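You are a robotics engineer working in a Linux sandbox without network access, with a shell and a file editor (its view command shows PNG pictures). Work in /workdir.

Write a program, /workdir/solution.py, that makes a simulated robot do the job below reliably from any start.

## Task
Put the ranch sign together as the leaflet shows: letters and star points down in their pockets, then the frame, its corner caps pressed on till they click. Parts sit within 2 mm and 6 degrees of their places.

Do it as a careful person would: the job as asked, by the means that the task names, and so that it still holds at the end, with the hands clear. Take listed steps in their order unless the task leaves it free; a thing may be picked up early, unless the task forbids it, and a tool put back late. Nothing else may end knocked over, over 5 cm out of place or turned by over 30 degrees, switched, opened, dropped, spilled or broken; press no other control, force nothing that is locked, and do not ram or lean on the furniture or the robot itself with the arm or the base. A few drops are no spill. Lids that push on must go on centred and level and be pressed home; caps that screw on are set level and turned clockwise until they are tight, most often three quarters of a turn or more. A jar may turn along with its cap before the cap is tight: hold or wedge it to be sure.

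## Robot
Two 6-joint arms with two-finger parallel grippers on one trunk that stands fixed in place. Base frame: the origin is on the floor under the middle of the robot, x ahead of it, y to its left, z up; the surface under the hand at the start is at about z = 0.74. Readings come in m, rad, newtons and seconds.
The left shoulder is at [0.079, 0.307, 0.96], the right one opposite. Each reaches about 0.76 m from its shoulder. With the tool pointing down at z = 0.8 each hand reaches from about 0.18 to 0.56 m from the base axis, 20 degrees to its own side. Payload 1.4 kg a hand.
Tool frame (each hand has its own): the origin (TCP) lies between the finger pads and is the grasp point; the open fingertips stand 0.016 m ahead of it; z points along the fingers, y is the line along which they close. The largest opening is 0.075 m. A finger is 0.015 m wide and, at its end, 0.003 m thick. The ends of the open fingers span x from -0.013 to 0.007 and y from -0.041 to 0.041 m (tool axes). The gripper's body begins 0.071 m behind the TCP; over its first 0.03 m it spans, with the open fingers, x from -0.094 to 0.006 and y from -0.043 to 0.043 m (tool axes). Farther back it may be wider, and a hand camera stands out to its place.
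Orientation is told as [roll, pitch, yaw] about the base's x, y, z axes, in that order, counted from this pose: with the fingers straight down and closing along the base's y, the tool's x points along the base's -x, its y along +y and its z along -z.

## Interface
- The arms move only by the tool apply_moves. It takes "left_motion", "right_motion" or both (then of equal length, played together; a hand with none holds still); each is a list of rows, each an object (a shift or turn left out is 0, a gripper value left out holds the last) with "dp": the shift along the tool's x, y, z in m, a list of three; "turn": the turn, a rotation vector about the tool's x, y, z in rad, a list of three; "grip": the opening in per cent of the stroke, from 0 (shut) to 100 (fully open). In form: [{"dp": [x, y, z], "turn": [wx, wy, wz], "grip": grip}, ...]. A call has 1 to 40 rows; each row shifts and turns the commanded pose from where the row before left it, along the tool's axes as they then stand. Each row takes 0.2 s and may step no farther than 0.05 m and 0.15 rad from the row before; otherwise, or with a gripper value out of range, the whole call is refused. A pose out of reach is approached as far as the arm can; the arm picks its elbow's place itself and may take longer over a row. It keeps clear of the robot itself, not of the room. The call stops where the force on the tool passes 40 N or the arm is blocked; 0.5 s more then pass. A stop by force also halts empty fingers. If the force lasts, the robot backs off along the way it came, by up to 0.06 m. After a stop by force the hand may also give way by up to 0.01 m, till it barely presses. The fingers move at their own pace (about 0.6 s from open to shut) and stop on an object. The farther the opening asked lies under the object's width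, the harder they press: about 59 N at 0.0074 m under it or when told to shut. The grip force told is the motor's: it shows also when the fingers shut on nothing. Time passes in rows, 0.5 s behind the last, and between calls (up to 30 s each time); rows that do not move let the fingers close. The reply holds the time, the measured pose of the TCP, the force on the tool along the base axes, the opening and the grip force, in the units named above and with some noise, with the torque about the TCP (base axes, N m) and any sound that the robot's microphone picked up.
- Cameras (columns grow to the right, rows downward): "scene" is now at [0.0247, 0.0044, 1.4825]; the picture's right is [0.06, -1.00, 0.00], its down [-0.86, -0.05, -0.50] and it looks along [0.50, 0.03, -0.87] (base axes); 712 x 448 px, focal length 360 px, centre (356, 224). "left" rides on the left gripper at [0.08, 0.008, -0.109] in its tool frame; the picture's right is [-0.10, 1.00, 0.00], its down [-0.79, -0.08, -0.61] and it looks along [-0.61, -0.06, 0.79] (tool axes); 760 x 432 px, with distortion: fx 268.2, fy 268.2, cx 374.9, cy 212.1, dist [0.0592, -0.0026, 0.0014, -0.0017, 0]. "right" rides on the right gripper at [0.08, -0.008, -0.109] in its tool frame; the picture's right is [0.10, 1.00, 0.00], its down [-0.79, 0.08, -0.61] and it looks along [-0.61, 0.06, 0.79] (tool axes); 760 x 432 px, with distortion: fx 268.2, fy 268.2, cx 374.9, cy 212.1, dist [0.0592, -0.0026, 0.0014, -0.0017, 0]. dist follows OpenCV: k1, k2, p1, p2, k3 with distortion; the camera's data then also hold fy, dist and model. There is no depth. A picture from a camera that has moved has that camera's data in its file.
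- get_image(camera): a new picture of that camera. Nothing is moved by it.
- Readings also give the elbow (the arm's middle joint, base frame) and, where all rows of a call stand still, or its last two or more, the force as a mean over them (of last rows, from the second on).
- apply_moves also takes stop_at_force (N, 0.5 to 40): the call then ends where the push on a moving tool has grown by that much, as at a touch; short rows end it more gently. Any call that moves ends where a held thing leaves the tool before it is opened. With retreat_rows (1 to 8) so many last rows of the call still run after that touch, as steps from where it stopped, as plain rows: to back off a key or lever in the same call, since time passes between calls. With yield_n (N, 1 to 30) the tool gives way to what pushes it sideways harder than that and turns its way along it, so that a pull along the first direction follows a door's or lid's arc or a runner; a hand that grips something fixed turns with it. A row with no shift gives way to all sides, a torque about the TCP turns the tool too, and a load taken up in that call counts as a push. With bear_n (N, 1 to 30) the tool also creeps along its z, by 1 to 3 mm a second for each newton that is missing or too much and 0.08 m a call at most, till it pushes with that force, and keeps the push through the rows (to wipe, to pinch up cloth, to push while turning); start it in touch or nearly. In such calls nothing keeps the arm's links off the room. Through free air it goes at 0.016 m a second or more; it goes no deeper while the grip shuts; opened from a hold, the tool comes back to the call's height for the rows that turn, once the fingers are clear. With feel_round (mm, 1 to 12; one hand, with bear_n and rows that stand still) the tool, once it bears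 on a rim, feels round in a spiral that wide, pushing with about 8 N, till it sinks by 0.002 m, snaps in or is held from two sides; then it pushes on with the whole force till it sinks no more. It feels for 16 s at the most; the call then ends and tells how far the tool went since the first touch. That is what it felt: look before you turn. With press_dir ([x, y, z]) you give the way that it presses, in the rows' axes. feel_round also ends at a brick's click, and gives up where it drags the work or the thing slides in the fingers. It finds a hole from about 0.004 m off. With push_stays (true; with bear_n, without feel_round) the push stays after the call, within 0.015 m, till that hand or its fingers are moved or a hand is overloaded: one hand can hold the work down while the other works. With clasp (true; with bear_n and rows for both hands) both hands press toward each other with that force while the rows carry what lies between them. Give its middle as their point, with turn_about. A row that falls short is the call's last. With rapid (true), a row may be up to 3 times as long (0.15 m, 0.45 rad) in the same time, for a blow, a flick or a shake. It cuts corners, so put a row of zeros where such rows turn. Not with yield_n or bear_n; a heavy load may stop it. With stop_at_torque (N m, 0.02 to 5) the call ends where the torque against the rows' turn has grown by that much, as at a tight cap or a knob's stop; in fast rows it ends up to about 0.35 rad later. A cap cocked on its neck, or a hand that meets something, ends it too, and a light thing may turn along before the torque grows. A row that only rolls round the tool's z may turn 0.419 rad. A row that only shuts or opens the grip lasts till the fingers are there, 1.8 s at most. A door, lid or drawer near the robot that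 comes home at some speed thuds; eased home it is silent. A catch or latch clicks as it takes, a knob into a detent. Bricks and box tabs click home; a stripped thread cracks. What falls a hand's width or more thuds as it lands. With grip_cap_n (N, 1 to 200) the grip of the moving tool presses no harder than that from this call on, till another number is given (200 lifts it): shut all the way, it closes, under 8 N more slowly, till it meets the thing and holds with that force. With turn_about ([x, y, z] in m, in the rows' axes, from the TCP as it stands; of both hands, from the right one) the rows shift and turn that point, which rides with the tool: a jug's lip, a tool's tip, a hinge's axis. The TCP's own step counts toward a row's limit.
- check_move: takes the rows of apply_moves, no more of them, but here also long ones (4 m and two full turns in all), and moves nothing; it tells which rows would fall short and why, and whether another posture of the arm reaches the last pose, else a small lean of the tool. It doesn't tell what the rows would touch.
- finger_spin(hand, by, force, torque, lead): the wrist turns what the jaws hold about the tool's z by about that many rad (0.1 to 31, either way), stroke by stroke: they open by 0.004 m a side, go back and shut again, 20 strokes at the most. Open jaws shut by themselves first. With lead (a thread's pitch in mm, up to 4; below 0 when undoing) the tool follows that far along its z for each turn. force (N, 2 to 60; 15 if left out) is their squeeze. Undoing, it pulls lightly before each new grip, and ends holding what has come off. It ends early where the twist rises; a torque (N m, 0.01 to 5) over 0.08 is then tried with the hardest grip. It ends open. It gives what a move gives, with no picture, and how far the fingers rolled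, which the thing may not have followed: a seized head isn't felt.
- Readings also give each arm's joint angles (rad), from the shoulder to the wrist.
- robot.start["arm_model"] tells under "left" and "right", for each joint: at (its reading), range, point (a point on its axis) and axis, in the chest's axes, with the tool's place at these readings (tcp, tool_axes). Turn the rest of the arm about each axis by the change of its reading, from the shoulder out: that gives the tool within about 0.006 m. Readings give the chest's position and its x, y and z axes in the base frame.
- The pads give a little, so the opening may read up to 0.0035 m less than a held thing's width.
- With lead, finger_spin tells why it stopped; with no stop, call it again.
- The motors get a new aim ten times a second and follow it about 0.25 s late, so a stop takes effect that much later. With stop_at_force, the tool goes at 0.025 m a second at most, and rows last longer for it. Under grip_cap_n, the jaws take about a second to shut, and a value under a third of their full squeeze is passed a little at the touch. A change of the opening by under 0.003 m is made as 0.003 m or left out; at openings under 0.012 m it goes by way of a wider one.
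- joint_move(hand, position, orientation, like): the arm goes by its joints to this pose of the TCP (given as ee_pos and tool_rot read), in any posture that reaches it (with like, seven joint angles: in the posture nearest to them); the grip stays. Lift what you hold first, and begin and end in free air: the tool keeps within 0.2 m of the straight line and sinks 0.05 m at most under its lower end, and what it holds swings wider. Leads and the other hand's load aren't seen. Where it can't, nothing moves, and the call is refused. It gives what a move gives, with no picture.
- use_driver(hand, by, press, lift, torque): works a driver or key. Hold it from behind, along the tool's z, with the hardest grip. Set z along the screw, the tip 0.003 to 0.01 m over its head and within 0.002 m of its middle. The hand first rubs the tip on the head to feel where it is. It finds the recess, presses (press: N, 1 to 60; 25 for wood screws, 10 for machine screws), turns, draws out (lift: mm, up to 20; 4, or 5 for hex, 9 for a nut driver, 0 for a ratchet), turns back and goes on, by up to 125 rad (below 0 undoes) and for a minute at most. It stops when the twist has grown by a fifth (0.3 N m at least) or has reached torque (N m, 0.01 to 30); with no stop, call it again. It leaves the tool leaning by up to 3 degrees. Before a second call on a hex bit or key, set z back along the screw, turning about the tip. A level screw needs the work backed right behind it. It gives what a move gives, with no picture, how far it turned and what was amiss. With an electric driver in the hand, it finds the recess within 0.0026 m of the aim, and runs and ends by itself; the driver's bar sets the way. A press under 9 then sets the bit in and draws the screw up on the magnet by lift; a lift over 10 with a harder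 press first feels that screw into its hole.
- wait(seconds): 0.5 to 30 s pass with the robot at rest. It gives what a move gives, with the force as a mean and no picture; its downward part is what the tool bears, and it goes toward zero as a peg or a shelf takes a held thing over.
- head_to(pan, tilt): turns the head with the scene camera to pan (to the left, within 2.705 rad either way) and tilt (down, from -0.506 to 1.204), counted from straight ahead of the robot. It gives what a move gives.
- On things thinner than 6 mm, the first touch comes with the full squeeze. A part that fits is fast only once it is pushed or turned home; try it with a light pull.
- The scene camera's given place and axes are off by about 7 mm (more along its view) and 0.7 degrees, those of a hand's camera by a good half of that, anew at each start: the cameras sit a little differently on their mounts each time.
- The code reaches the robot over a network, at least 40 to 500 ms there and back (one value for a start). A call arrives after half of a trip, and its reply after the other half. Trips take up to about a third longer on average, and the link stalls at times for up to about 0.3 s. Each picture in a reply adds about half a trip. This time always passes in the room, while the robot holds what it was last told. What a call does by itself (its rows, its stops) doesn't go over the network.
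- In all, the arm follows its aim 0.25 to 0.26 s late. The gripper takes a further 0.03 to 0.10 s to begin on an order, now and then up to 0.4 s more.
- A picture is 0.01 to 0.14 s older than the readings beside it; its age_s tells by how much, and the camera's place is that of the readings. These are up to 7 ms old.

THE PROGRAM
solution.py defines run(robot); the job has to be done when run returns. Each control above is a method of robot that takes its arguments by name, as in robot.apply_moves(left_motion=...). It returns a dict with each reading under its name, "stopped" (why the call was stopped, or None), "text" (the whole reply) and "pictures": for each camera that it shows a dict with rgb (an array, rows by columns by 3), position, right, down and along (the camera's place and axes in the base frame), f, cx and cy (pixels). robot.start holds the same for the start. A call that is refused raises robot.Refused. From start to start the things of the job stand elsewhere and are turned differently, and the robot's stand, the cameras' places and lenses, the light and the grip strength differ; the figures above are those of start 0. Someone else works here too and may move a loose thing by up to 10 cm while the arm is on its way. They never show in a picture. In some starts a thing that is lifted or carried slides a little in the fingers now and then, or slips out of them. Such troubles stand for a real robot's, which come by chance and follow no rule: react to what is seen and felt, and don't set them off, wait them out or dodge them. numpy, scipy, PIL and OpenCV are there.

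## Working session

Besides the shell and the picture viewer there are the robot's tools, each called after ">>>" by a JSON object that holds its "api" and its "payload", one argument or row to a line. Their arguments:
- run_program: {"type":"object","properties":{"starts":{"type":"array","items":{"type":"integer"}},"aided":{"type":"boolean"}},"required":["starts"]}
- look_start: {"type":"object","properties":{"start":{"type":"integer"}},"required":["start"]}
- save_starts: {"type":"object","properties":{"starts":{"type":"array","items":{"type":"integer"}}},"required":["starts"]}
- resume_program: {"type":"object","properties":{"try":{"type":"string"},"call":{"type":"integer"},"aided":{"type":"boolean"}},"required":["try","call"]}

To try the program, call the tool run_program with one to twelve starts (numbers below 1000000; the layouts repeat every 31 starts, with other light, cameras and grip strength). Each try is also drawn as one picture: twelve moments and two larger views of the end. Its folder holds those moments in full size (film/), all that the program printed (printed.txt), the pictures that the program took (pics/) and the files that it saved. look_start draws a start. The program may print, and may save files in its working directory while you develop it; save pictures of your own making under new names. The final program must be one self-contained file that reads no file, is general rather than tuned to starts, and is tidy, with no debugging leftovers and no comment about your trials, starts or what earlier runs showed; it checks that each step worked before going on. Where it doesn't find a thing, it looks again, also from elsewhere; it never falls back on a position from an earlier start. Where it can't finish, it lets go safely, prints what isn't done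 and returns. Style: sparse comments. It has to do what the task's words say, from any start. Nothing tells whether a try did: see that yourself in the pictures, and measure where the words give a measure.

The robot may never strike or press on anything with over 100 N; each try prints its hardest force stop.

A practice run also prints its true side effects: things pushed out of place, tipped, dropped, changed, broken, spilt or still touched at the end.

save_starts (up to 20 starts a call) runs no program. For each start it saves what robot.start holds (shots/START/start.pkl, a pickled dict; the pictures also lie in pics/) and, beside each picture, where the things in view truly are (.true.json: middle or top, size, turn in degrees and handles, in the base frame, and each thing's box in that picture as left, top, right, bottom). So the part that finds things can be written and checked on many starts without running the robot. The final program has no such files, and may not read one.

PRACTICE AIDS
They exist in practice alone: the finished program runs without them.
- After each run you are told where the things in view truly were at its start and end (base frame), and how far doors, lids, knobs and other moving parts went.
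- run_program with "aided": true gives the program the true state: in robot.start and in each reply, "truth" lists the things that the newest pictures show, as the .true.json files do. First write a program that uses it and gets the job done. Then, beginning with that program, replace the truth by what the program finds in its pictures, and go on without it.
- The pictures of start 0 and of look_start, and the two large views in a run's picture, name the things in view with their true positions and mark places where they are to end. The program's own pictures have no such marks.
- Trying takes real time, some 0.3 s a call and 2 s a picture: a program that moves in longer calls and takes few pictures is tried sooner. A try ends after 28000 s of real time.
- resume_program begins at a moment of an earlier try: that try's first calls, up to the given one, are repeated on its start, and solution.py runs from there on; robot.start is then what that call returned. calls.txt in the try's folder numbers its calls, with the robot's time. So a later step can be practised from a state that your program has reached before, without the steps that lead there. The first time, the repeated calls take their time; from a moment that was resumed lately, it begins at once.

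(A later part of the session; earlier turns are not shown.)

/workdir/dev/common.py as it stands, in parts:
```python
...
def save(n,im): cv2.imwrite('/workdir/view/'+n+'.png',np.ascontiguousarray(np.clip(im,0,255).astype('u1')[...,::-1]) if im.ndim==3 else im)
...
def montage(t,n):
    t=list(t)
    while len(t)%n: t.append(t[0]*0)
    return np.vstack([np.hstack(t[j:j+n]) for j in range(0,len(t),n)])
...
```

```bash
cd /workdir; cat src/g_survey.py src/c_parts.py
```

```text
# ---------------------------------------------------------------- the table from the head's camera

CELL = 0.002
TABLE = np.array([(-0.64, -0.218), (0.64, -0.218), (0.64, 0.46), (-0.64, 0.46)])


def ramp(x, zero, one):
    return np.clip((x - zero) / (one - zero), 0, 1).astype(np.float32)


def disc(size):
    return cv2.getStructuringElement(cv2.MORPH_ELLIPSE, (size, size))


def blobs(mask, least):
    _, labels, stats, _ = cv2.connectedComponentsWithStats(mask.astype(np.uint8))
    return [np.argwhere(labels == k)[:, ::-1] for k in np.argsort(-stats[:, 4]) if k and stats[k, 4] >= least]


class Chart:
    """A picture laid flat on a level plane; columns run along x and rows along y."""

    def __init__(self, view, camera, low, high, z, cell=CELL):
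        self.eye, self.low, self.z, self.cell = camera[:3, 3], np.array(low), z, cell
        self.xy = np.stack(np.meshgrid(*(np.arange(a, b, cell) for a, b in zip(low, high))), -1)
        uv = view.project(apply(inv(camera), np.insert(self.xy, 2, z, -1)))
        self.rgb, self.seen = view.read(uv, view.rgb), view.inside(uv)

    def cast(self, X, z):
        """Where the rays through these points meet another height."""
        return self.eye + (X - self.eye) * (z - self.eye[2]) / (X[..., 2:] - self.eye[2])

    def cells(self, X):
        return (self.cast(X, self.z)[..., :2] - self.low) / self.cell

    def point(self, cell, z):
        return self.cast(np.insert(self.low + np.array(cell) * self.cell, 2, self.z, -1), z)

    def cover(self, X, grow=0):
        mask = np.zeros(self.seen.shape, np.uint8)
        cv2.fillConvexPoly(mask, np.round(hull(self.cells(X))).astype(np.int32), 1)
        return cv2.dilate(mask, disc(1 + 2 * grow)) > 0

    def turned(self, image, yaw):
        """The image turned so that the direction yaw runs along its rows, and the way back."""
        size = int(np.hypot(*image.shape))
        M = np.c_[rz(yaw)[:2, :2], np.array(image.shape[::-1]) / 2 - rz(yaw)[:2, :2] @ (size / 2, size / 2)]
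        return cv2.warpAffine(image, M, (size, size), flags=cv2.INTER_LINEAR | cv2.WARP_INVERSE_MAP), M


def best_of(score):
    _, top, _, at = cv2.minMaxLoc(score)
    return top, np.array(at, float)


def find_board(view):
    chart = Chart(view, view.told, (0.22, -0.4), (0.85, 0.5), FACE_Z, 0.004)
    r, g, b = np.moveaxis(chart.rgb / np.median(chart.rgb[chart.seen], 0), -1, 0)
    brown, found = np.float32((r > 1.25 * b) & (r > 1.1 * g) & chart.seen), []
    for yaw in np.arange(-120, -59, 4) * DEG:
        image, back = chart.turned(brown, yaw)
        top, at = best_of(2 * cv2.blur(image, (89, 67)) - cv2.blur(image, (99, 77)))
        found.append((top, yaw, *chart.point(back @ (*at, 1), FACE_Z)))
    _, yaw, x, y, z = max(found)
    return flat(x, y, z, yaw)


class Survey:
    """Finds the loose parts, and whatever else stands on the table, by their colours and outlines."""

    def __init__(self, view, bench=None, hands=()):
        self.view, self.bench = view, bench or Bench(find_board(view))
        self.camera = self.aim_camera(bench is None)
        if self.camera is None:
            return
        bench = self.bench
        table = apply(bench.board, np.insert(TABLE, 2, TABLE_Z - FACE_Z, 1))
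        chart = self.chart = Chart(view, self.camera, table.min(0)[:2] - 0.05, table.max(0)[:2] + 0.03, FACE_Z)
        self.known = chart.cover(table) | chart.cover(table + (0, 0, 0.018)) & chart.seen
        self.board = chart.cover(apply(bench.board, BOARD.V), 1)
        r, g, b = np.moveaxis(chart.rgb / self.table_grey(), -1, 0)
        brightest = np.maximum(r, np.maximum(g, b))
        self.cream, self.red = ramp(np.minimum(g, b), 1.12, 1.42), ramp(r - 1.9 * g + 0.5 * b, -0.1, 0.2)
        self.wood = ramp(r - b, 0.25, 0.5) * ramp(g, 0.7, 0.9) * ramp(np.abs(b / (g + 0.01) - 0.68), 0.17, 0.1)
        self.dark = ramp(brightest, 0.72, 0.5) * ramp(r - b, 0.2, 0.08)
        self.vivid = brightest - np.minimum(r, np.minimum(g, b)) > 0.35
        self.known &= cv2.morphologyEx(np.uint8(brightest < 0.62) * ~self.board, cv2.MORPH_OPEN, disc(17)) == 0
        bench.leaflet = self.find_leaflet() or bench.leaflet
        if bench.leaflet:
            self.known &= ~chart.cover(bench.leaflet.sheet, 2)
        for points in hands:
            self.known &= ~chart.cover(points, 3)
        for part in bench.parts:
            if part.place is not None:
                self.known &= ~chart.cover(apply(part.T, part.kind.shape.V), 1)

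    def aim_camera(self, first):
        """Where the camera is, by the board's outline. The first picture fixes the board's own place."""
        bench, told = self.bench, self.view.told
        rows = [row for row in bench.scenery(told) if row[2] is True or row[2].place is not None]
        fit = self.view.fit([row[:2] for row in rows], range(len(rows)), inv(told) @ bench.board,
                            spread(15, 15, 8, 0.7, 0.7, 2), (16, 8, 3, 2), 3)
        if fit.share < 0.4:
            return None
        if first:
            bench.board = level(told @ fit.T, FACE_Z)
        return bench.board @ inv(fit.T)

    def table_grey(self):
        rgb, free = self.chart.rgb, self.known & ~self.board
        grey = np.median(rgb[free], 0)
        n = rgb / grey
        bare = np.float32(free & (np.ptp(n, axis=-1) < 0.15) & (n[..., 1] > 0.6) & (n[..., 1] < 1.25))
        return (cv2.blur(rgb * bare[..., None], (41, 41)) + 0.1 * grey) / (cv2.blur(bare, (41, 41)) + 0.1)[..., None]

    def find_leaflet(self):
        """The upright white sheet, as an obstacle that leans back from its foot."""
        view, chart = self.view, self.chart
        grey = np.median(chart.rgb[self.known & ~self.board], 0)
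        white = np.uint8((view.even > np.minimum(1.35 * grey, 235)).all(-1))
        white[int(0.62 * view.h):] = 0
        for pixels in blobs(white, 1500)[:3]:
            outline = np.float32(hull(pixels))
            quad = cv2.approxPolyDP(outline, 0.03 * cv2.arcLength(outline, True), True)[:, 0]
            if len(quad) != 4:
                continue
            quad = quad[np.argsort(-quad[:, 1])]
            rays = apply(self.camera, np.c_[(quad - view.c) / view.f, np.ones(4)])
            A, B, C, D = chart.cast(rays, TABLE_Z)
            if not 0.2 < norm(A - B) < 0.6 or norm(A + B - 2 * self.bench.board[:3, 3]) > 0.9:
                continue
            top = np.clip(chart.eye[2] - (chart.eye[2] - TABLE_Z) * norm(A - B) / norm(C - D), 0.9, 1.1)
            C, D = chart.cast(rays[2:], top)
            along = (B - A) / norm(B - A)
            normal = np.cross(along, (C + D - A - B) / 2)
            normal *= np.sign(normal @ (chart.eye - A)) / norm(normal)
            back = -0.25 * normal[:2] / norm(normal[:2])
            feet = [A[:2] - 0.005 * along[:2], B[:2] + 0.005 * along[:2]]
            block = Block(feet + [p + back for p in feet], top, (normal, normal @ A + 0.005))
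            block.sheet = np.array([A, B, C, D])
            return block

    def stencil(self, kind, T, origin, size):
        """Weights for a part's look at T: for its top or whole outline, and against a rim round it."""
        X, fine = apply(T, kind.shape.V), np.zeros((4 * size, 4 * size), np.uint8)
        cells = self.chart.cells(X) - origin
        loops = [cells[loop] for loop in kind.shape.faces[-1][0]] if kind in LETTER_KINDS else [hull(cells)]
        cv2.fillPoly(fine, [np.round(4 * loop + 1.5).astype(np.int32) for loop in loops], 255)
        inside = cv2.GaussianBlur(cv2.resize(fine, (size, size), interpolation=cv2.INTER_AREA) / np.float32(255),
                                  (0, 0), 0.6)
        weights = (2 * inside - 1) * cv2.dilate(np.uint8(inside > 0.5), disc(7))
        return np.float32(weights / np.abs(weights).sum())

    def small_parts(self, kinds, colour):
        """Candidates as (score, part) at each patch of this colour."""
        chart, found = self.chart, []
        size = 2 * int(kinds[0].radius / CELL + 9)
        field = np.pad((2 * colour - 1) * self.known, size)
        solid = cv2.morphologyEx(np.uint8(colour * self.known > 0.5), cv2.MORPH_OPEN, disc(3))
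        for cells in blobs(cv2.morphologyEx(solid, cv2.MORPH_CLOSE, disc(5)), 25)[:14]:
            middle = cells.mean(0).round()
            low, high = np.minimum(cells.min(0) + 3, middle - 6), np.maximum(cells.max(0) - 3, middle + 6)
            (x0, y0), (x1, y1) = (low + size // 2).astype(int), (high + 3 * size // 2).astype(int)
            floor = self.bench.floor(chart.point(middle, FACE_Z + 0.01))
            spot = chart.point(middle, floor + 0.012)
            for kind in kinds:
                yaws = np.arange(0, kind.period or 1e-6, 7.5 * DEG)
                scores = np.array([cv2.matchTemplate(field[y0:y1, x0:x1], self.stencil(
                    kind, flat(*spot[:2], floor, yaw), middle - size // 2, size), cv2.TM_CCORR) for yaw in yaws])
                for _ in range(1 + int(len(cells) * CELL ** 2 > 2.2 * kind.radius ** 2) * 2):
                    k, j, i = np.unravel_index(scores.argmax(), scores.shape)
                    at = chart.point(low + (i, j), floor + 0.012)
                    found.append((scores[k, j, i], Part(kind, flat(*at[:2], floor, yaws[k]))))
                    scores[:, max(j - 6, 0):j + 7, max(i - 6, 0):i + 7] = -1
        return found

    def rails(self):
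        chart, found = self.chart, []
        face = chart.cover(apply(self.bench.board, np.insert(box(0.16, 0.114), 2, 0, 1)), 0)
        field = np.float32((2 * self.wood - 1) * (self.known & (face | ~self.board)))
        field = cv2.resize(field, None, fx=0.5, fy=0.5, interpolation=cv2.INTER_AREA)
        for yaw in np.arange(0, 180, 1.5) * DEG:
            image, back = chart.turned(field, yaw)
            for kind in (LONG, SHORT):
                n = 2 * int(kind.outline[:, 0].max() / CELL / 2) + 1
                inside, longer, wider = (cv2.boxFilter(image, -1, size, normalize=False)
                                         for size in ((n, 5), (n + 12, 5), (n, 9)))
                score = (0.5 * inside / (5 * n) - 0.3 * (longer - inside) / 60 - 0.2 * (wider - inside) / (4 * n))
                score[inside < 0.3 * 5 * n] = 0
                for _ in range(3):
                    top, at = best_of(score)
                    if top < 0.4:
                        break
                    cv2.rectangle(score, tuple((at - (n, 3)).astype(int)), tuple((at + (n, 3)).astype(int)), 0, -1)
                    cell = 2 * (back @ (*at, 1)) + 0.5
                    floor = self.bench.floor(chart.point(cell, FACE_Z + 0.016))
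                    found.append((top, Part(kind, flat(*chart.point(cell, floor + 0.016)[:2], floor, yaw))))
        return found

    def loose_parts(self):
        """The best candidates that don't overlap, no more of a kind than are still to be placed."""
        found = (self.small_parts(LETTER_KINDS, self.cream) + self.small_parts([STAR], self.red)
                 + self.small_parts([CAP], self.dark) + self.rails())
        parts, taken = [], np.zeros(self.known.shape, bool)
        for score, part in sorted(found, key=lambda row: -row[0]):
            kind = part.kind
            if score < 0.45 or sum(p.kind is kind for p in parts) + len(self.bench.placed(kind)) >= len(kind.places):
                continue
            cover = self.chart.cover(apply(part.T, np.insert(kind.outline, 2, kind.height, 1)))
            if (cover & taken).sum() < 0.25 * cover.sum():
                part.score = score  #DEV
                parts.append(part)
                taken |= cover
        return parts

    def obstacles(self, parts):
        chart, rest = self.chart, (self.vivid | (self.cream > 0.5)) & self.known & ~self.board
        for part in parts:
            rest &= ~chart.cover(apply(part.T, part.kind.shape.V), 4)
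        things = [chart.point(cells, TABLE_Z + 0.012)[:, :2] for cells in blobs(cv2.erode(np.uint8(rest), disc(3)), 60)]
        return [Block(grown(hull(P), 0.003), TABLE_Z + 0.045) for P in things]


# ---------------------------------------------------------------- the kit (mm; x right and y up on the sign)

TABLE_Z, FACE_Z = 0.74, 0.7575
POCKET, PIN_TOP = 4.4, 24.5
PINS = box(149, 103)
LETTERS = {
    "R": ([(-20, -26), (-9, -26), (-9, -6), (-2, -6), (7.5, -26), (20, -26), (10, -4.2), (18, 2), (18, 19),
           (11, 26), (-20, 26)], [[(-9, 4.6), (7.2, 4.6), (7.2, 15.8), (-9, 15.8)]]),
    "A": ([(-21, -26), (-9.7, -26), (-7, -16), (7, -16), (9.7, -26), (21, -26), (7, 26), (-7, 26)],
          [[(-4.7, -6.4), (4.7, -6.4), (0.8, 9), (-0.8, 9)]]),
    "N": ([(-20, -26), (-9, -26), (-9, 2), (-7, 2), (8, -26), (20, -26), (20, 26), (9, 26), (9, -2), (7, -2),
           (-8, 26), (-20, 26)], []),
    "C": ([(-20, -18), (-12, -26), (12, -26), (20, -18), (20, -8), (9, -8), (9, -15), (-9, -15), (-9, 15),
           (9, 15), (9, 8), (20, 8), (20, 18), (12, 26), (-12, 26), (-20, 18)], []),
    "H": ([(-20, -26), (-9, -26), (-9, -5.5), (9, -5.5), (9, -26), (20, -26), (20, 26), (9, 26), (9, 5.5),
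           (-9, 5.5), (-9, 26), (-20, 26)], []),
}
KITE = np.array([(0, -23.25), (10.85, -8.1), (1.05, 23.5), (-1.05, 23.5), (-10.85, -8.1)])
KITE_POCKET = np.array([(0, -23.6), (11.13, -8.05), (0, 27.1), (-11.13, -8.05)])
WOOD, WOOD_SIDE, BORE, IRON = (235, 175, 100), (130, 85, 40), (70, 40, 20), (50, 48, 46)


def grown(outline, by):
    P = np.array(outline, float)
    n = (np.roll(P, -1, 0) - P)[:, ::-1] * (1, -1)
    n /= np.linalg.norm(n, axis=1, keepdims=True)
    m = np.roll(n, 1, 0)
    return P + by * (n + m) / (1 + (n * m).sum(1, keepdims=True))


def letter_shape(name, foot):
    return Shape().prism(LETTERS[name][0], foot, 18, (235, 220, 185), (125, 95, 55), 0, LETTERS[name][1])


def star_shape(foot):
    s = Shape()
    low, high, apex = s.ring(KITE, foot), s.ring(KITE, 17.5), s.ring([(0, -8.2)], 22.8)[0]
    s.band(low, high, (120, 30, 25), 0)
    for k in range(len(KITE)):
        s.face([[high[k - 1], high[k], apex]], (190, 55, 45), 1)
    return s


def rail_shape(half, lap_on_top):
    s, holes = Shape(), [circle(4.4, x) for x in (11 - half, half - 11)]
    for z, layer in ((0, 0), (8, 2)):
        if (z > 0) == lap_on_top:
            s.prism(box(half, 11), z, z + 8, WOOD, WOOD_SIDE, layer, holes, None, BORE)
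        else:
            s.prism(box(half - 22.3, 11), z, z + 8, WOOD, WOOD_SIDE, layer)
    return s


class Kind:
    """A sort of part. Its frame lies in the middle of its underside; period is its symmetry about z."""

    def __init__(self, name, shape, outline, height, period, places, sunk=None):
        self.name, self.shape, self.period = name, shape.done(), period
        self.sunk = sunk.done() if sunk else self.shape
        self.outline, self.height = np.array(outline, float) * MM, height * MM
        self.radius = np.linalg.norm(self.outline, axis=1).max()
        self.places = [flat(x * MM, y * MM, z * MM, yaw) for x, y, z, yaw in places]


LETTER_KINDS = [Kind(name, letter_shape(name, 0), LETTERS[name][0], 18, 2 * np.pi / (1 + (name in "NH")),
                     [(51 * (k - 2), -53.62, -POCKET, 0)], letter_shape(name, POCKET))
                for k, name in enumerate(LETTERS)]
STAR = Kind("star point", star_shape(0), KITE, 23, 2 * np.pi,
            [(-27.8 * np.sin(a), 30.3 + 27.8 * np.cos(a), -POCKET, a) for a in np.arange(5) * 72 * DEG],
            star_shape(POCKET))
SHORT = Kind("short rail", rail_shape(114, False), box(114, 11), 16, np.pi,
             [(x, 0, 0, np.pi / 2) for x in (149, -149)])
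LONG = Kind("long rail", rail_shape(160, True), box(160, 11), 16, np.pi, [(0, y, 0, 0) for y in (103, -103)])
CAP = Kind("cap", Shape().lathe([(9.9, 0), (9.9, 11.7), (8.6, 13.7), (5.2, 15.5), (0.5, 16)], IRON, IRON),
           circle(10), 16, 0, [(x, y, 16, 0) for x, y in PINS])
KINDS = LETTER_KINDS + [STAR, SHORT, LONG, CAP]


def board_shape():
    pockets = [grown(LETTERS[k.name][0], 0.27) + k.places[0][:2, 3] / MM for k in LETTER_KINDS]
    pockets += [KITE_POCKET @ T[:2, :2].T + T[:2, 3] / MM for T in STAR.places]
    s = Shape().prism(box(178.9, 132.8), -17.5, -8.4, (205, 150, 90), (120, 80, 40))
    s.face([s.ring(box(140, 95), -POCKET)], (160, 100, 55), 2)
    return s.prism(box(160, 114.2), -8.4, 0, (105, 72, 52), (40, 22, 12), 3, pockets, -POCKET).done()


def pin_shape(foot):
    return Shape().lathe([(4, foot), (4, PIN_TOP - 1), (3, PIN_TOP)], (130, 100, 55), (235, 195, 135)).done()


BOARD, PIN = board_shape(), {foot: pin_shape(foot) for foot in (0, 8, 16)}

# The left gripper's outlines as its camera sees them (tool axes, mm), each with the way it goes as the jaws open.
PALM = [(0, [(-0.1, -39.7, -70.7), (0.5, 42.9, -70.8), (-0.5, 42.9, -79.7), (-14.3, 52.2, -83.5),
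             (-13.9, 53.2, -120), (-13.8, -47.8, -120), (-17.8, -47.1, -74.1), (2.4, -35.4, -75.6)]),
        (1, [(5.7, -35, -64.8), (7.9, -32.2, -64.5), (5.9, 23.9, -63.1), (4.1, 25.3, -69.1), (-23.5, 25.5, -69),
             (-18.2, -35.6, -70.2), (7.3, -34.9, -69.6)])]
FINGERS = [(-1, [(6, -0.2, 15.6), (6.2, -2.8, 15.5), (6.6, -7.4, -12.1), (6.9, -24.7, -54.2), (7, -24.6, -62.3),
                 (-44.3, -24.6, -62.4), (-46.7, 5.2, -62.5), (-52.3, -1.9, -40.8), (-17.5, -0.2, 1.6),
                 (-4.5, 0, 15.5)]),
           (1, [(6.2, 0.1, 14.9), (-4.4, 0.1, 15.3), (-17.6, 0.1, 0.9), (-45.1, 1.9, -30.6), (-40.6, -2.4, -61.8),
                (4, 25.4, -69.2), (6.2, 23.7, -49.7), (6.7, 7.5, -12.2), (6.3, 2.7, 15.7)])]


def gripper_shape(outlines, sign, width):
    s = Shape()
    for way, line in outlines:
        P = (np.array(line) * MM + (0, way * width / 2, 0)) * (1, sign, 1)
        facing = np.cross(P, np.roll(P, -1, 0)).sum(0) @ (lens_place(sign)[:3, 3] - P.mean(0)) > 0
        s.face([s.points(P)[::1 if facing else -1]], (52, 50, 48), 0)
    return s.done()


def lens_place(sign):
    axes = [(-0.0979 * sign, 0.9952, 0), (-0.7862, -0.0774 * sign, -0.6131), (-0.6101, -0.06 * sign, 0.7901)]
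    return tidy(pose(np.array(axes).T, (0.0803, 0.0079 * sign, -0.1088)))
```

```bash
cd /workdir; cat src/a_geom.py src/b_mesh.py src/d_view.py
```

```text
from collections import Counter

import numpy as np
import cv2
from scipy.ndimage import gaussian_filter1d, maximum_filter1d
from scipy.optimize import least_squares
from scipy.spatial.transform import Rotation

cv2.setNumThreads(1)
MM = 0.001
DEG = np.pi / 180


# ---------------------------------------------------------------- poses

def rx(a):
    c, s = np.cos(a), np.sin(a)
    return np.array([[1, 0, 0], [0, c, -s], [0, s, c]])


def ry(a):
    c, s = np.cos(a), np.sin(a)
    return np.array([[c, 0, s], [0, 1, 0], [-s, 0, c]])


def rz(a):
    c, s = np.cos(a), np.sin(a)
    return np.array([[c, -s, 0], [s, c, 0], [0, 0, 1]])


def pose(R=None, p=(0, 0, 0)):
    T = np.eye(4)
    if R is not None:
        T[:3, :3] = R
    T[:3, 3] = p
    return T


def shift(x=0.0, y=0.0, z=0.0):
    return pose(None, (x, y, z))


def flat(x, y, z, yaw):
    return pose(rz(yaw), (x, y, z))


def inv(T):
    return pose(T[:3, :3].T, -T[:3, :3].T @ T[:3, 3])


def apply(T, X):
    return np.asarray(X) @ T[:3, :3].T + T[:3, 3]


def to_pose(v):
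    return pose(cv2.Rodrigues(np.array(v[3:], float))[0], v[:3])


def to_vec(T):
    return np.r_[T[:3, 3], Rotation.from_matrix(T[:3, :3]).as_rotvec()]


def tidy(T):
    u, _, v = np.linalg.svd(T[:3, :3])
    return pose(u @ v, T[:3, 3])


def between(A, B, part):
    return A @ to_pose(part * to_vec(inv(A) @ B))


def yaw_of(T):
    return np.arctan2(T[1, 0] - T[0, 1], T[0, 0] + T[1, 1])


def tilt_of(T):
    return np.arccos(np.clip(T[2, 2], -1, 1))


def wrap(a, period=2 * np.pi):
    return (a + period / 2) % period - period / 2


def norm(v):
    return float(np.linalg.norm(v))


def spread(x, y, z, tilt_x, tilt_y, yaw):
    """A pose's uncertainty, given in mm and degrees."""
    return np.array([x * MM, y * MM, z * MM, tilt_x * DEG, tilt_y * DEG, yaw * DEG])


def carried(sigma, T):
    """The covariance of a pose T that rides on a frame with this uncertainty."""
    A = np.kron(np.eye(2), T[:3, :3].T)
    A[:3, 3:] = T[:3, :3].T @ np.cross(np.eye(3), T[:3, 3]).T
    return A * sigma ** 2 @ A.T


# ---------------------------------------------------------------- shapes

class Shape:
    """Flat faces in painting order (by layer, then from far to near)."""

    def __init__(self):
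        self.V, self.faces = np.zeros((0, 3)), []

    def points(self, P):
        self.V = np.vstack([self.V, P])
        return list(range(len(self.V) - len(P), len(self.V)))

    def face(self, loops, colour, layer, smooth=False):
        self.faces.append((loops, colour, layer, smooth))

    def ring(self, outline, z):
        return self.points(np.c_[outline, np.full(len(outline), z)] * MM)

    def band(self, low, high, colour, layer, smooth=False):
        for k in range(len(low)):
            self.face([[low[k - 1], low[k], high[k], high[k - 1]]], colour, layer, smooth)

    def prism(self, outline, z0, z1, top, side, layer=0, holes=(), hole_z=None, hole_side=None):
        loops = []
        for k, line in enumerate([outline, *holes]):
            line = np.array(line, float)[::-1 if k else 1]
            loops.append(self.ring(line, z1))
            low = self.ring(line, hole_z if k and hole_z is not None else z0)
            self.band(low, loops[-1], hole_side if k and hole_side else side, layer, is_round(line))
        self.face(loops, top, layer + 1)
        return self

    def lathe(self, profile, colour, top, layer=0, at=(0, 0)):
        rings = [self.ring(circle(r, *at), z) for r, z in profile]
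        for low, high in zip(rings, rings[1:]):
            self.band(low, high, colour, layer, True)
        self.face([rings[-1]], top, layer + 1, top == colour)
        return self

    def done(self):
        normals, sides = [], {}
        for f, (loops, *_) in enumerate(self.faces):
            P = self.V[loops[0]]
            n = np.cross(P, np.roll(P, -1, 0)).sum(0)
            normals.append(n / norm(n))
            for loop in loops:
                for a, b in zip(loop, loop[1:] + loop[:1]):
                    sides.setdefault((min(a, b), max(a, b)), []).append(f)
        self.normals = np.array(normals)
        self.centres = np.array([self.V[f[0][0]].mean(0) for f in self.faces])
        self.colours = np.array([f[1] for f in self.faces], float)
        self.layers = np.array([f[2] for f in self.faces])
        self.edges = np.array([(a, b, f[0], f[-1]) for (a, b), f in sides.items()])
        smooth = np.array([f[3] for f in self.faces])
        f, g = self.edges[:, 2:].T
        self.soft = smooth[f] & smooth[g] & (f != g)
        return self


def circle(r, x=0.0, y=0.0, n=20):
    a = np.arange(n) * 2 * np.pi / n
    return np.c_[x + r * np.cos(a), y + r * np.sin(a)]


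def is_round(line):
    return len(line) == 20


def box(x, y):
    return np.array([(-x, -y), (x, -y), (x, y), (-x, y)], float)


# ---------------------------------------------------------------- pictures

FINE = 4
HALF = 3
NEAR = 0.012
VIVID = np.float32(2 * np.eye(3) - 1 / 3)


def clip_near(P):
    out = []
    for a, b in zip(P, np.roll(P, -1, 0)):
        if a[2] >= NEAR:
            out.append(a)
        if (a[2] >= NEAR) != (b[2] >= NEAR):
            out.append(a + (b - a) * (NEAR - a[2]) / (b[2] - a[2]))
    return np.array(out)


class Fit:
    """A fitted pose, with its covariance, the share of its edges that were seen, and their number."""

    def __init__(self, T, cov=None, share=0.0, count=0):
        self.T, self.cov, self.share, self.count = T, cov, share, count


class View:
    """A picture in which shapes are fitted by their edges. Poses are in the camera's frame."""

    def __init__(self, pic):
        self.rgb = np.asarray(pic["rgb"], np.float32)
        self.soft = cv2.GaussianBlur(self.rgb, (0, 0), 0.6) @ VIVID
        self.h, self.w = self.rgb.shape[:2]
        self.f, self.c = pic["f"], np.array([pic["cx"], pic["cy"]])
        self.dist = np.array(pic.get("dist", np.zeros(5)), float)
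        self.told = tidy(pose(np.array([pic["right"], pic["down"], pic["along"]]).T, pic["position"]))
        self.even = self.read(np.stack(np.meshgrid(np.arange(self.w), np.arange(self.h)), -1), self.rgb)

    def project(self, X):
        return X[..., :2] / np.maximum(X[..., 2:], 1e-4) * self.f + self.c

    def distort(self, uv):
        x, y = np.moveaxis((uv - self.c) / self.f, -1, 0)
        k1, k2, p1, p2, k3 = self.dist
        r = np.minimum(x * x + y * y, 9)
        g = 1 + r * (k1 + r * (k2 + r * k3))
        return np.stack([x * g + 2 * p1 * x * y + p2 * (r + 2 * x * x),
                         y * g + p1 * (r + 2 * y * y) + 2 * p2 * x * y], -1) * self.f + self.c

    def read(self, uv, image=None):
        raw = self.distort(uv).astype(np.float32)
        return cv2.remap(self.soft if image is None else image, raw, None, cv2.INTER_CUBIC,
                         borderMode=cv2.BORDER_REPLICATE)

    def inside(self, uv, edge=2):
        raw = self.distort(uv)
        return ((raw >= edge) & (raw <= (self.w - 1 - edge, self.h - 1 - edge))).all(-1)

    def paint(self, items):
        """Face numbers, FINE times finer than the picture; later items cover earlier ones."""
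        ids = np.zeros((self.h * FINE, self.w * FINE), np.uint16)
        firsts, colours, first = [], [np.array([[140.0, 135, 128]])], 1
        for shape, T in items:
            X, eye = apply(T, shape.V), inv(T)[:3, 3]
            uv = self.project(X)
            fine = np.round(((uv + 0.5) * FINE - 0.5).clip(-1e5, 1e5) * 16).astype(np.int32)
            away = shape.centres - eye
            front = (away * shape.normals).sum(1) < 0
            for f in np.lexsort((-(away ** 2).sum(1), shape.layers)):
                if not front[f]:
                    continue
                loops = []
                for loop in shape.faces[f][0]:
                    if X[loop, 2].min() >= NEAR:
                        loops.append(fine[loop])
                    elif X[loop, 2].max() > NEAR:
                        cut = self.project(clip_near(X[loop]))
                        loops.append(np.round(((cut + 0.5) * FINE - 0.5) * 16).astype(np.int32))
                if loops:
                    cv2.fillPoly(ids, loops, int(first + f), cv2.LINE_8, 4)
            firsts.append(first)
            colours.append(shape.colours)
            first += len(shape.faces)
        return ids, firsts + [first], np.vstack(colours)

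    def tint(self, ids, colours, uv, trust):
        """The faces' colours as this picture shows them round the points uv."""
        small, near = ids[FINE // 2::FINE, FINE // 2::FINE], np.zeros((self.h, self.w), np.uint8)
        near[uv[:, 1].astype(int).clip(0, self.h - 1), uv[:, 0].astype(int).clip(0, self.w - 1)] = 1
        cross = cv2.getStructuringElement(cv2.MORPH_CROSS, (3, 3))
        pure = (cv2.erode(small, cross) == cv2.dilate(small, cross)) & (cv2.dilate(near, np.ones((15, 15))) > 0)
        k, seen = small[pure], self.even[pure]
        n = np.bincount(k, minlength=len(colours))[:, None]
        total = np.stack([np.bincount(k, seen[:, c], len(colours)) for c in range(3)], 1)
        colours = colours + trust * (total - n * colours) / (n + 12)
        if n[0] > 50:
            colours[0] = np.median(seen[k == 0], 0)
        return colours

    def edge_points(self, shape, T, gap):
        eye = inv(T)[:3, 3]
        front = ((shape.centres - eye) * shape.normals).sum(1) < 0
        a, b, f, g = shape.edges.T
        live = np.flatnonzero(np.where(shape.soft, front[f] != front[g], front[f] | front[g]))
        A, B = shape.V[a[live]], shape.V[b[live]]
        depth = np.maximum(apply(T, (A + B) / 2)[:, 2], 0.1)
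        n = np.maximum(np.linalg.norm(B - A, axis=1) * self.f / depth / gap, 1).astype(int)
        e = np.repeat(np.arange(len(live)), n)
        s = (np.arange(n.sum()) - np.repeat(np.cumsum(n) - n, n) + 0.5) / n[e]
        return live[e], A[e] + (B - A)[e] * s[:, None], (B - A)[e]

    def measure(self, items, moving, reach, gap, trust):
        """Slides the painted profile of each edge point across the picture and scores each shift."""
        ids, firsts, colours = self.paint(items)
        rows = []
        for k in moving:
            shape, T = items[k]
            edge, P, along = self.edge_points(shape, T, gap)
            rows.append(np.c_[apply(T, P), along @ T[:3, :3].T, shape.edges[edge, 2:] + firsts[k]])
        rows = np.vstack(rows)
        rows = rows[(rows[:, 2] > 0.03) & self.inside(self.project(rows[:, :3]), 5)]
        if len(rows) < 6:
            return None
        X = rows[:, :3]
        uv = self.project(X)
        colours = self.tint(ids, colours, uv, trust) @ VIVID
        t = self.project(X + 0.01 * rows[:, 3:6]) - uv
        t /= np.linalg.norm(t, axis=1, keepdims=True) + 1e-12
        n = t[:, ::-1] * (1, -1)

        def grid(across):
            return (uv[:, None, None] + n[:, None, None] * across[:, None, None]
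                    + t[:, None, None] * np.array([-1.0, 0, 1])[:, None])

        across = np.arange(-(HALF + 1) * 4, (HALF + 1) * 4 + 1) / 4
        fine = np.round((grid(across) + 0.5) * FINE - 0.5).astype(int)
        faces = ids[fine[..., 1].clip(0, self.h * FINE - 1), fine[..., 0].clip(0, self.w * FINE - 1)]
        middle = faces[:, np.abs(across) <= 0.5, 1]
        keep = ((middle == rows[:, 6:7]) | (middle == rows[:, 7:8])).any(1)
        model, m = colours[faces].mean(2), len(across) // 2
        model[:, m - 1], model[:, m + 1] = model[:, m - 2], model[:, m + 2]
        model[:, m] = (model[:, m - 2] + model[:, m + 2]) / 2
        model = 4 * gaussian_filter1d(model, 4 * 0.95, axis=1, order=1, mode="nearest")[:, 4:-4:2]
        taper = np.cos(np.linspace(-1.2, 1.2, model.shape[1]))[:, None] ** 2
        power = (model ** 2 * taper).sum((1, 2))
        keep &= power > 40
        if keep.sum() < 6:
            return None
        X, uv, n, t, model, power = (v[keep] for v in (X, uv, n, t, model, power))
        spots = grid(np.arange(-(reach + HALF) * 2 - 1, (reach + HALF) * 2 + 2) / 2)
        seen = self.read(spots.reshape(len(X), -1, 2)).reshape(len(X), -1, 3, 3).mean(2)
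        seen = np.lib.stride_tricks.sliding_window_view(seen[:, 2:] - seen[:, :-2], model.shape[1], axis=1)
        dot = np.einsum("jdck,jkc->jd", seen, (model * taper).astype(np.float32))
        own = np.einsum("jdck,jdck,k->jd", seen, seen, taper[:, 0].astype(np.float32))
        score = dot / np.sqrt(power[:, None] * (own + 0.04 * power[:, None] + 25))
        return X, n, score.clip(0, 1) ** 2, dot / np.sqrt(power[:, None])

    def slopes(self, X, n, frame):
        """How far each edge point moves across its edge as the frame shifts and turns."""
        z = X[:, 2:]
        g = np.c_[n, -(n * X[:, :2]).sum(1, keepdims=True) / z] * self.f / z
        g = g @ frame[:3, :3]
        return np.c_[g, np.cross(apply(inv(frame), X), g)]

    @staticmethod
    def peaks(score, strength, expect, width):
        reach = (score.shape[1] - 1) / 4
        at = np.arange(score.shape[1]) / 2 - reach
        top = np.zeros(score.shape, bool)
        top[:, 1:-1] = (strength[:, 1:-1] >= strength[:, :-2]) & (strength[:, 1:-1] > strength[:, 2:])
        k = (top * score * np.exp(-0.5 * ((at - expect[:, None]) / width) ** 2)).argmax(1).clip(1, len(at) - 2)
        j = np.arange(len(k))
        a, b, c = strength[j, k - 1], strength[j, k], strength[j, k + 1]
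        off = at[k] + (0.25 * (a - c) / np.minimum(a - 2 * b + c, -1e-6)).clip(-0.5, 0.5)
        return off, score[j, k] * top[j, k], b

    def fit(self, items, moving, frame, sigma, reaches=(6, 3, 2), gap=4.0):
        """Moves the items numbered in moving, which ride on frame, onto their edges in the picture."""
        items, total, rng, frame = list(items), np.zeros(6), np.random.default_rng(0), tidy(frame)
        info = np.diag(1 / sigma ** 2) if sigma.ndim == 1 else np.linalg.inv(sigma)
        root, start, result = np.linalg.cholesky(np.linalg.inv(info)), frame, Fit(frame)
        for turn, reach in enumerate(reaches):
            found = self.measure(items, moving, reach, gap * (1 + (reach > 8)), 1 if turn and reach <= 3 else 0.3)
            if found is None:
                return Fit(frame)
            X, n, score, strength = found
            J, step = self.slopes(X, n, frame), np.zeros(6)
            if reach > 4:
                step = self.search(J, score, reach, root * (1 if turn == 0 else 0.4), rng)
            for width in (2.0, 1.2, 0.8, 0.6):
                off, quality, contrast = self.peaks(score, strength, J @ step, 1.5 * width)
                miss = off - J @ step
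                w = quality ** 2 / (0.16 + (4 / np.maximum(contrast, 1)) ** 2) / (1 + (miss / width) ** 2) ** 2 / 2
                H = J.T * w @ J + info
                step = np.linalg.solve(H, J.T * w @ off - info @ total)
            move = frame @ to_pose(step) @ inv(frame)
            frame = tidy(move @ frame)
            total = to_vec(inv(start) @ frame)
            for k in moving:
                items[k] = (items[k][0], move @ items[k][1])
            good = (quality > 0.45) & (np.abs(off - J @ step) < 0.8)
            result = Fit(frame, np.linalg.inv(H), float(good.mean()), int(good.sum()))
        return result

    @staticmethod
    def search(J, score, reach, root, rng):
        rows, best, size = np.arange(len(J))[:, None], np.zeros((6, 1)), 1.0
        back = np.linalg.inv(root)
        weight = np.sqrt((J @ np.linalg.inv(J.T @ J + back.T @ back) * J).sum(1))
        weight /= weight.sum() + 1e-12
        scale = min(1.0, 0.6 * reach / np.median(np.linalg.norm(J @ root, axis=1)))
        for blur, count in ((reach / 5, 1500), (reach / 8, 600), (reach / 14, 400), (0.6, 300)):
            field = gaussian_filter1d(maximum_filter1d(score ** 2, 1 + 2 * int(blur), 1), 2 * max(blur, 0.6), 1)
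            field = np.pad(field, ((0, 0), (1, 1)))
            tries = np.c_[best, best[:, rng.integers(best.shape[1], size=count)]
                          + scale * size * root @ rng.standard_normal((6, count))]
            k = np.round(2 * (J @ tries + reach) + 1).astype(int).clip(0, field.shape[1] - 1)
            value = weight @ field[rows, k] - 0.003 * ((back @ tries) ** 2).sum(0)
            best, size = tries[:, np.argsort(-value)[:8]], size * 0.45
        return best[:, 0]
```

```bash
cd /workdir/dev; cat rp.py; cat devblock.py; cat sm.py; python rp.py "[('016_start50',[73,75]),('016_start48',[102,104,113,115])]" "n=2,scale=.85"
```

```text
from common import *
KN={k.name:k for k in KINDS}
_c={}
def data(run):
    if run not in _c: _c[run]=pickle.load(open(f'/workdir/runs/{run}/log.pkl','rb'))
    return _c[run]
def pic(run,n):
    l=data(run)['log'][n-1]; (c,p),=l['reply']['pictures'].items(); p=dict(p)
    k=sum(l['name']=='get_image' for l in data(run)['log'][:n-1])
    f=sorted((f for f in glob.glob(f'/workdir/runs/{run}/pics/*.png') if '/000_' not in f),key=lambda f:int(f.split('/')[-1].split('_')[0]))[k]; assert f.endswith(c+'.png')
    p['rgb']=cv2.imread(f)[...,::-1]; return p
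class FA:
    at=Arm.at
def sight(run,n):
    s=[s for s in data(run)['sights'] if s['n']==n][0]
    b=Bench(s['board'])
    for name,T,place in s['parts']: p=Part(KN[name],T); p.place=place; b.parts.append(p)
    a=FA(); a.side=s['side']; a.sign=1 if a.side=='left' else -1; a.body=Body(a.sign); a.body.z,a.body.P,a.body.q,a.body.spot=s['z'].copy(),s['P'].copy(),s['q'],s['spot']
    a.width,a.grasp,a.taken=s['width'],s['grasp'],s['taken']; a.held=None if s['held'] is None else b.parts[s['held']]
    v=View(pic(run,n)); a.picture=lambda:v
    return Sight(b,a)
def show(S,scale=1,roi=None): return overlay(S.view,[r[:2] for r in S.expected(S.body.camera())],scale,roi)
if __name__=='__main__':
    t=[]; opt=dict(n=2,scale=.85,roi=None,board=True,hand=True,raw=False); opt.update(eval('dict(%s)'%(sys.argv[2] if len(sys.argv)>2 else '')))
    for run,idx in eval(sys.argv[1]):
        for n in idx:
            S=sight(run,n)
            if opt['board']: S.board()
            if opt['hand'] and S.arm.held: S.in_hand()
            if opt['raw']: t.append(label(overlay(S.view,[],opt['scale'],opt['roi']),f'{run} {n}'))
            t.append(label(show(S,opt['scale'],opt['roi']),f'{run} {n}'))
    save('a',montage(t,opt['n']))


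# ================================================================ DEV ONLY
import os, sys, pickle, time, traceback
np.set_printoptions(suppress=True, precision=3, linewidth=200)
_OUT, _LOG, _SIGHTS, _STATE = None, [], [], {}
def note(*a, **k):
    print(*[str(x).replace('  ', ' ').replace('  ', ' ') if isinstance(x, np.ndarray) else x for x in a], **k, file=_OUT, flush=True)
def mmdeg(T): return (to_vec(T) / spread(1, 1, 1, 1, 1, 1)).round(1)
def dev_stages(S): return [S[k] for k in _CFG.get('stages', range(5))]
def keep_sight(s):
    b, a = s.bench, s.arm
    _SIGHTS.append(dict(n=len(_LOG), side=a.side, z=a.body.z.copy(), P=a.body.P.copy(), q=a.body.q.copy(), spot=a.body.spot, width=a.width,
                        grasp=a.grasp, taken=a.taken, held=b.parts.index(a.held) if a.held in b.parts else None, board=b.board,
                        parts=[(p.kind.name, p.T, p.place) for p in b.parts], by=sys._getframe(2).f_code.co_name))
    note('#%d' % len(_LOG), end=' ')
_NAMES = {'wooden %s letter' % k.name.lower(): k for k in LETTER_KINDS}
_NAMES.update({'star point': STAR, 'short frame rail': SHORT, 'long frame rail': LONG, 'corner cap': CAP})
def truth_of(part, goal):
    T = [t for t in _LOG[-1]['reply'].get('truth', []) if _NAMES.get(t['name']) is part.kind]
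    if not T: return ''
    t = min(T, key=lambda t: norm(t['centre'] - goal[:3, 3]))
    return 'TRUTH z%.3f tilt %s' % (t['centre'][2], t['tilt']) if norm(t['centre'] - goal[:3, 3]) < .04 else ''
class Logged:
    def __init__(s, robot): s.robot, s.start, s.Refused = robot, robot.start, robot.Refused
    def __getattr__(s, name):
        def f(**k):
            r = getattr(s.robot, name)(**k); c = dict(r)
            if c.get('pictures'): c['pictures'] = {n: {a: b for a, b in p.items() if a != 'rgb'} for n, p in c['pictures'].items()}
            _LOG.append(dict(name=name, args=k, reply=c))
            if r.get('stopped'): note('STOP', r['stopped'][:150])
            if r.get('heard'): note('HEARD', r['heard'], end=' ')
            return r
        return f
_run = run
def run(robot):
    global _OUT
    _OUT, t0 = open('out.txt', 'w'), time.time()
    try: _run(Logged(robot))
    except Exception: traceback.print_exc(file=_OUT); print('CRASH')
    finally:
        note('\nreal', round(time.time() - t0), 'cpu', round(time.process_time()), 'clock', max(l['reply'].get('clock', 0) for l in _LOG))
        pickle.dump(dict(log=_LOG, sights=_SIGHTS), open('log.pkl', 'wb'))
import sys,re,glob
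for run in sorted(glob.glob('/workdir/runs/'+sys.argv[1])):
    s=open(run+'/out.txt').read(); print('==',run[14:])
    s=re.sub(r'\[[^\]]*\]|\([-\d. ]+\)','',s)
    s=re.sub(r'#\d+ |\b[bph][01]\.\d\d[/|]?[\d.]* |\bd\d+\.\d |miss |end |w-[\d.]+|down |-> |lean |\(via[^)]*\)|HEARD snap|calibrated \w+ \d|TRUTH |tilt 0\b','',s)
    s=re.sub(r'\n\s+(try|LEFT)',r' \1',s); s=re.sub(r'\n\s*(s\d)',r' \1',s); s=re.sub(r'\n\s*\n',' ',s); s=re.sub(r'\n ',' ',s); s=re.sub(' +',' ',s)
    s=re.sub(r's(\d\.\d\d)/\d+ off ',r's\1/',s).replace('star point','st').replace(' rail','').replace('left','L').replace('right','R').replace('to None','relay').replace('try ','t').replace('True','T').replace('False','F')
    print(s[:int(sys.argv[2]) if len(sys.argv)>2 else 6000])
```

View /workdir/view/a.png

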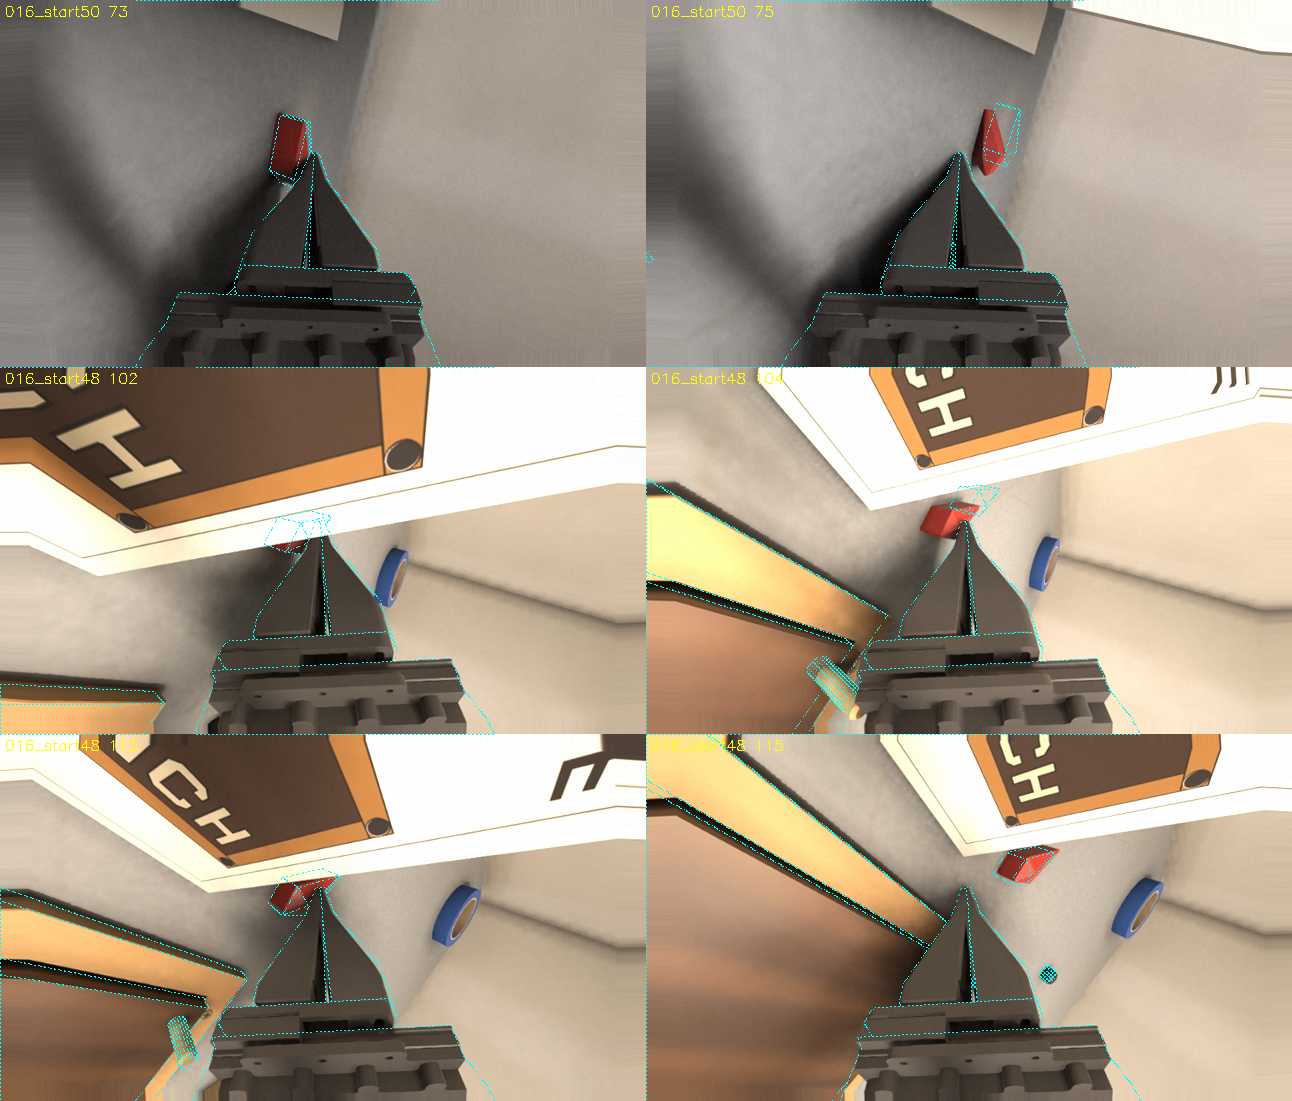

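```bash
cd /workdir/dev; ls ../runs/016_start48 ../runs/016_start48/film; python rp.py "[('016_start48',[124,126,131,133,137,139])]" "n=2,scale=.85"; cp ../view/a.png ../view/b.png; python - <<'E'
from common import *
import glob
t=[]
for r in ('016_start48','016_start50'):
    fs=sorted(glob.glob(f'/workdir/runs/{r}/pics/*scene.png'))
    print(fs)
    for f in (fs[1],fs[-1]):
        t.append(cv2.imread(f)[...,::-1].copy())
save('a',montage(t,2))
E
```

```text
../runs/016_start48:
calls.txt
film
film.png
log.pkl
out.txt
pics
printed.txt
solution.py

../runs/016_start48/film:
00_0s.png
01_23s.png
02_51s.png
03_79s.png
04_98s.png
05_130s.png
06_176s.png
07_215s.png
08_264s.png
09_294s.png
10_356s.png
11_433s.png
['/workdir/runs/016_start48/pics/000_scene.png', '/workdir/runs/016_start48/pics/004_scene.png', '/workdir/runs/016_start48/pics/061_scene.png', '/workdir/runs/016_start48/pics/133_scene.png', '/workdir/runs/016_start48/pics/145_scene.png', '/workdir/runs/016_start48/pics/157_scene.png', '/workdir/runs/016_start48/pics/164_scene.png', '/workdir/runs/016_start48/pics/171_scene.png', '/workdir/runs/016_start48/pics/177_scene.png', '/workdir/runs/016_start48/pics/183_scene.png', '/workdir/runs/016_start48/pics/189_scene.png', '/workdir/runs/016_start48/pics/195_scene.png', '/workdir/runs/016_start48/pics/201_scene.png']
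['/workdir/runs/016_start50/pics/000_scene.png', '/workdir/runs/016_start50/pics/004_scene.png', '/workdir/runs/016_start50/pics/019_scene.png', '/workdir/runs/016_start50/pics/098_scene.png', '/workdir/runs/016_start50/pics/103_scene.png', '/workdir/runs/016_start50/pics/108_scene.png', '/workdir/runs/016_start50/pics/113_scene.png', '/workdir/runs/016_start50/pics/118_scene.png', '/workdir/runs/016_start50/pics/123_scene.png', '/workdir/runs/016_start50/pics/127_scene.png', '/workdir/runs/016_start50/pics/131_scene.png', '/workdir/runs/016_start50/pics/135_scene.png', '/workdir/runs/016_start50/pics/139_scene.png', '/workdir/runs/016_start50/pics/143_scene.png', '/workdir/runs/016_start50/pics/147_scene.png', '/workdir/runs/016_start50/pics/151_scene.png', '/workdir/runs/016_start50/pics/155_scene.png', '/workdir/runs/016_start50/pics/159_scene.png', '/workdir/runs/016_start50/pics/163_scene.png', '/workdir/runs/016_start50/pics/167_scene.png', '/workdir/runs/016_start50/pics/171_scene.png', '/workdir/runs/016_start50/pics/175_scene.png', '/workdir/runs/016_start50/pics/179_scene.png', '/workdir/runs/016_start50/pics/183_scene.png']
```

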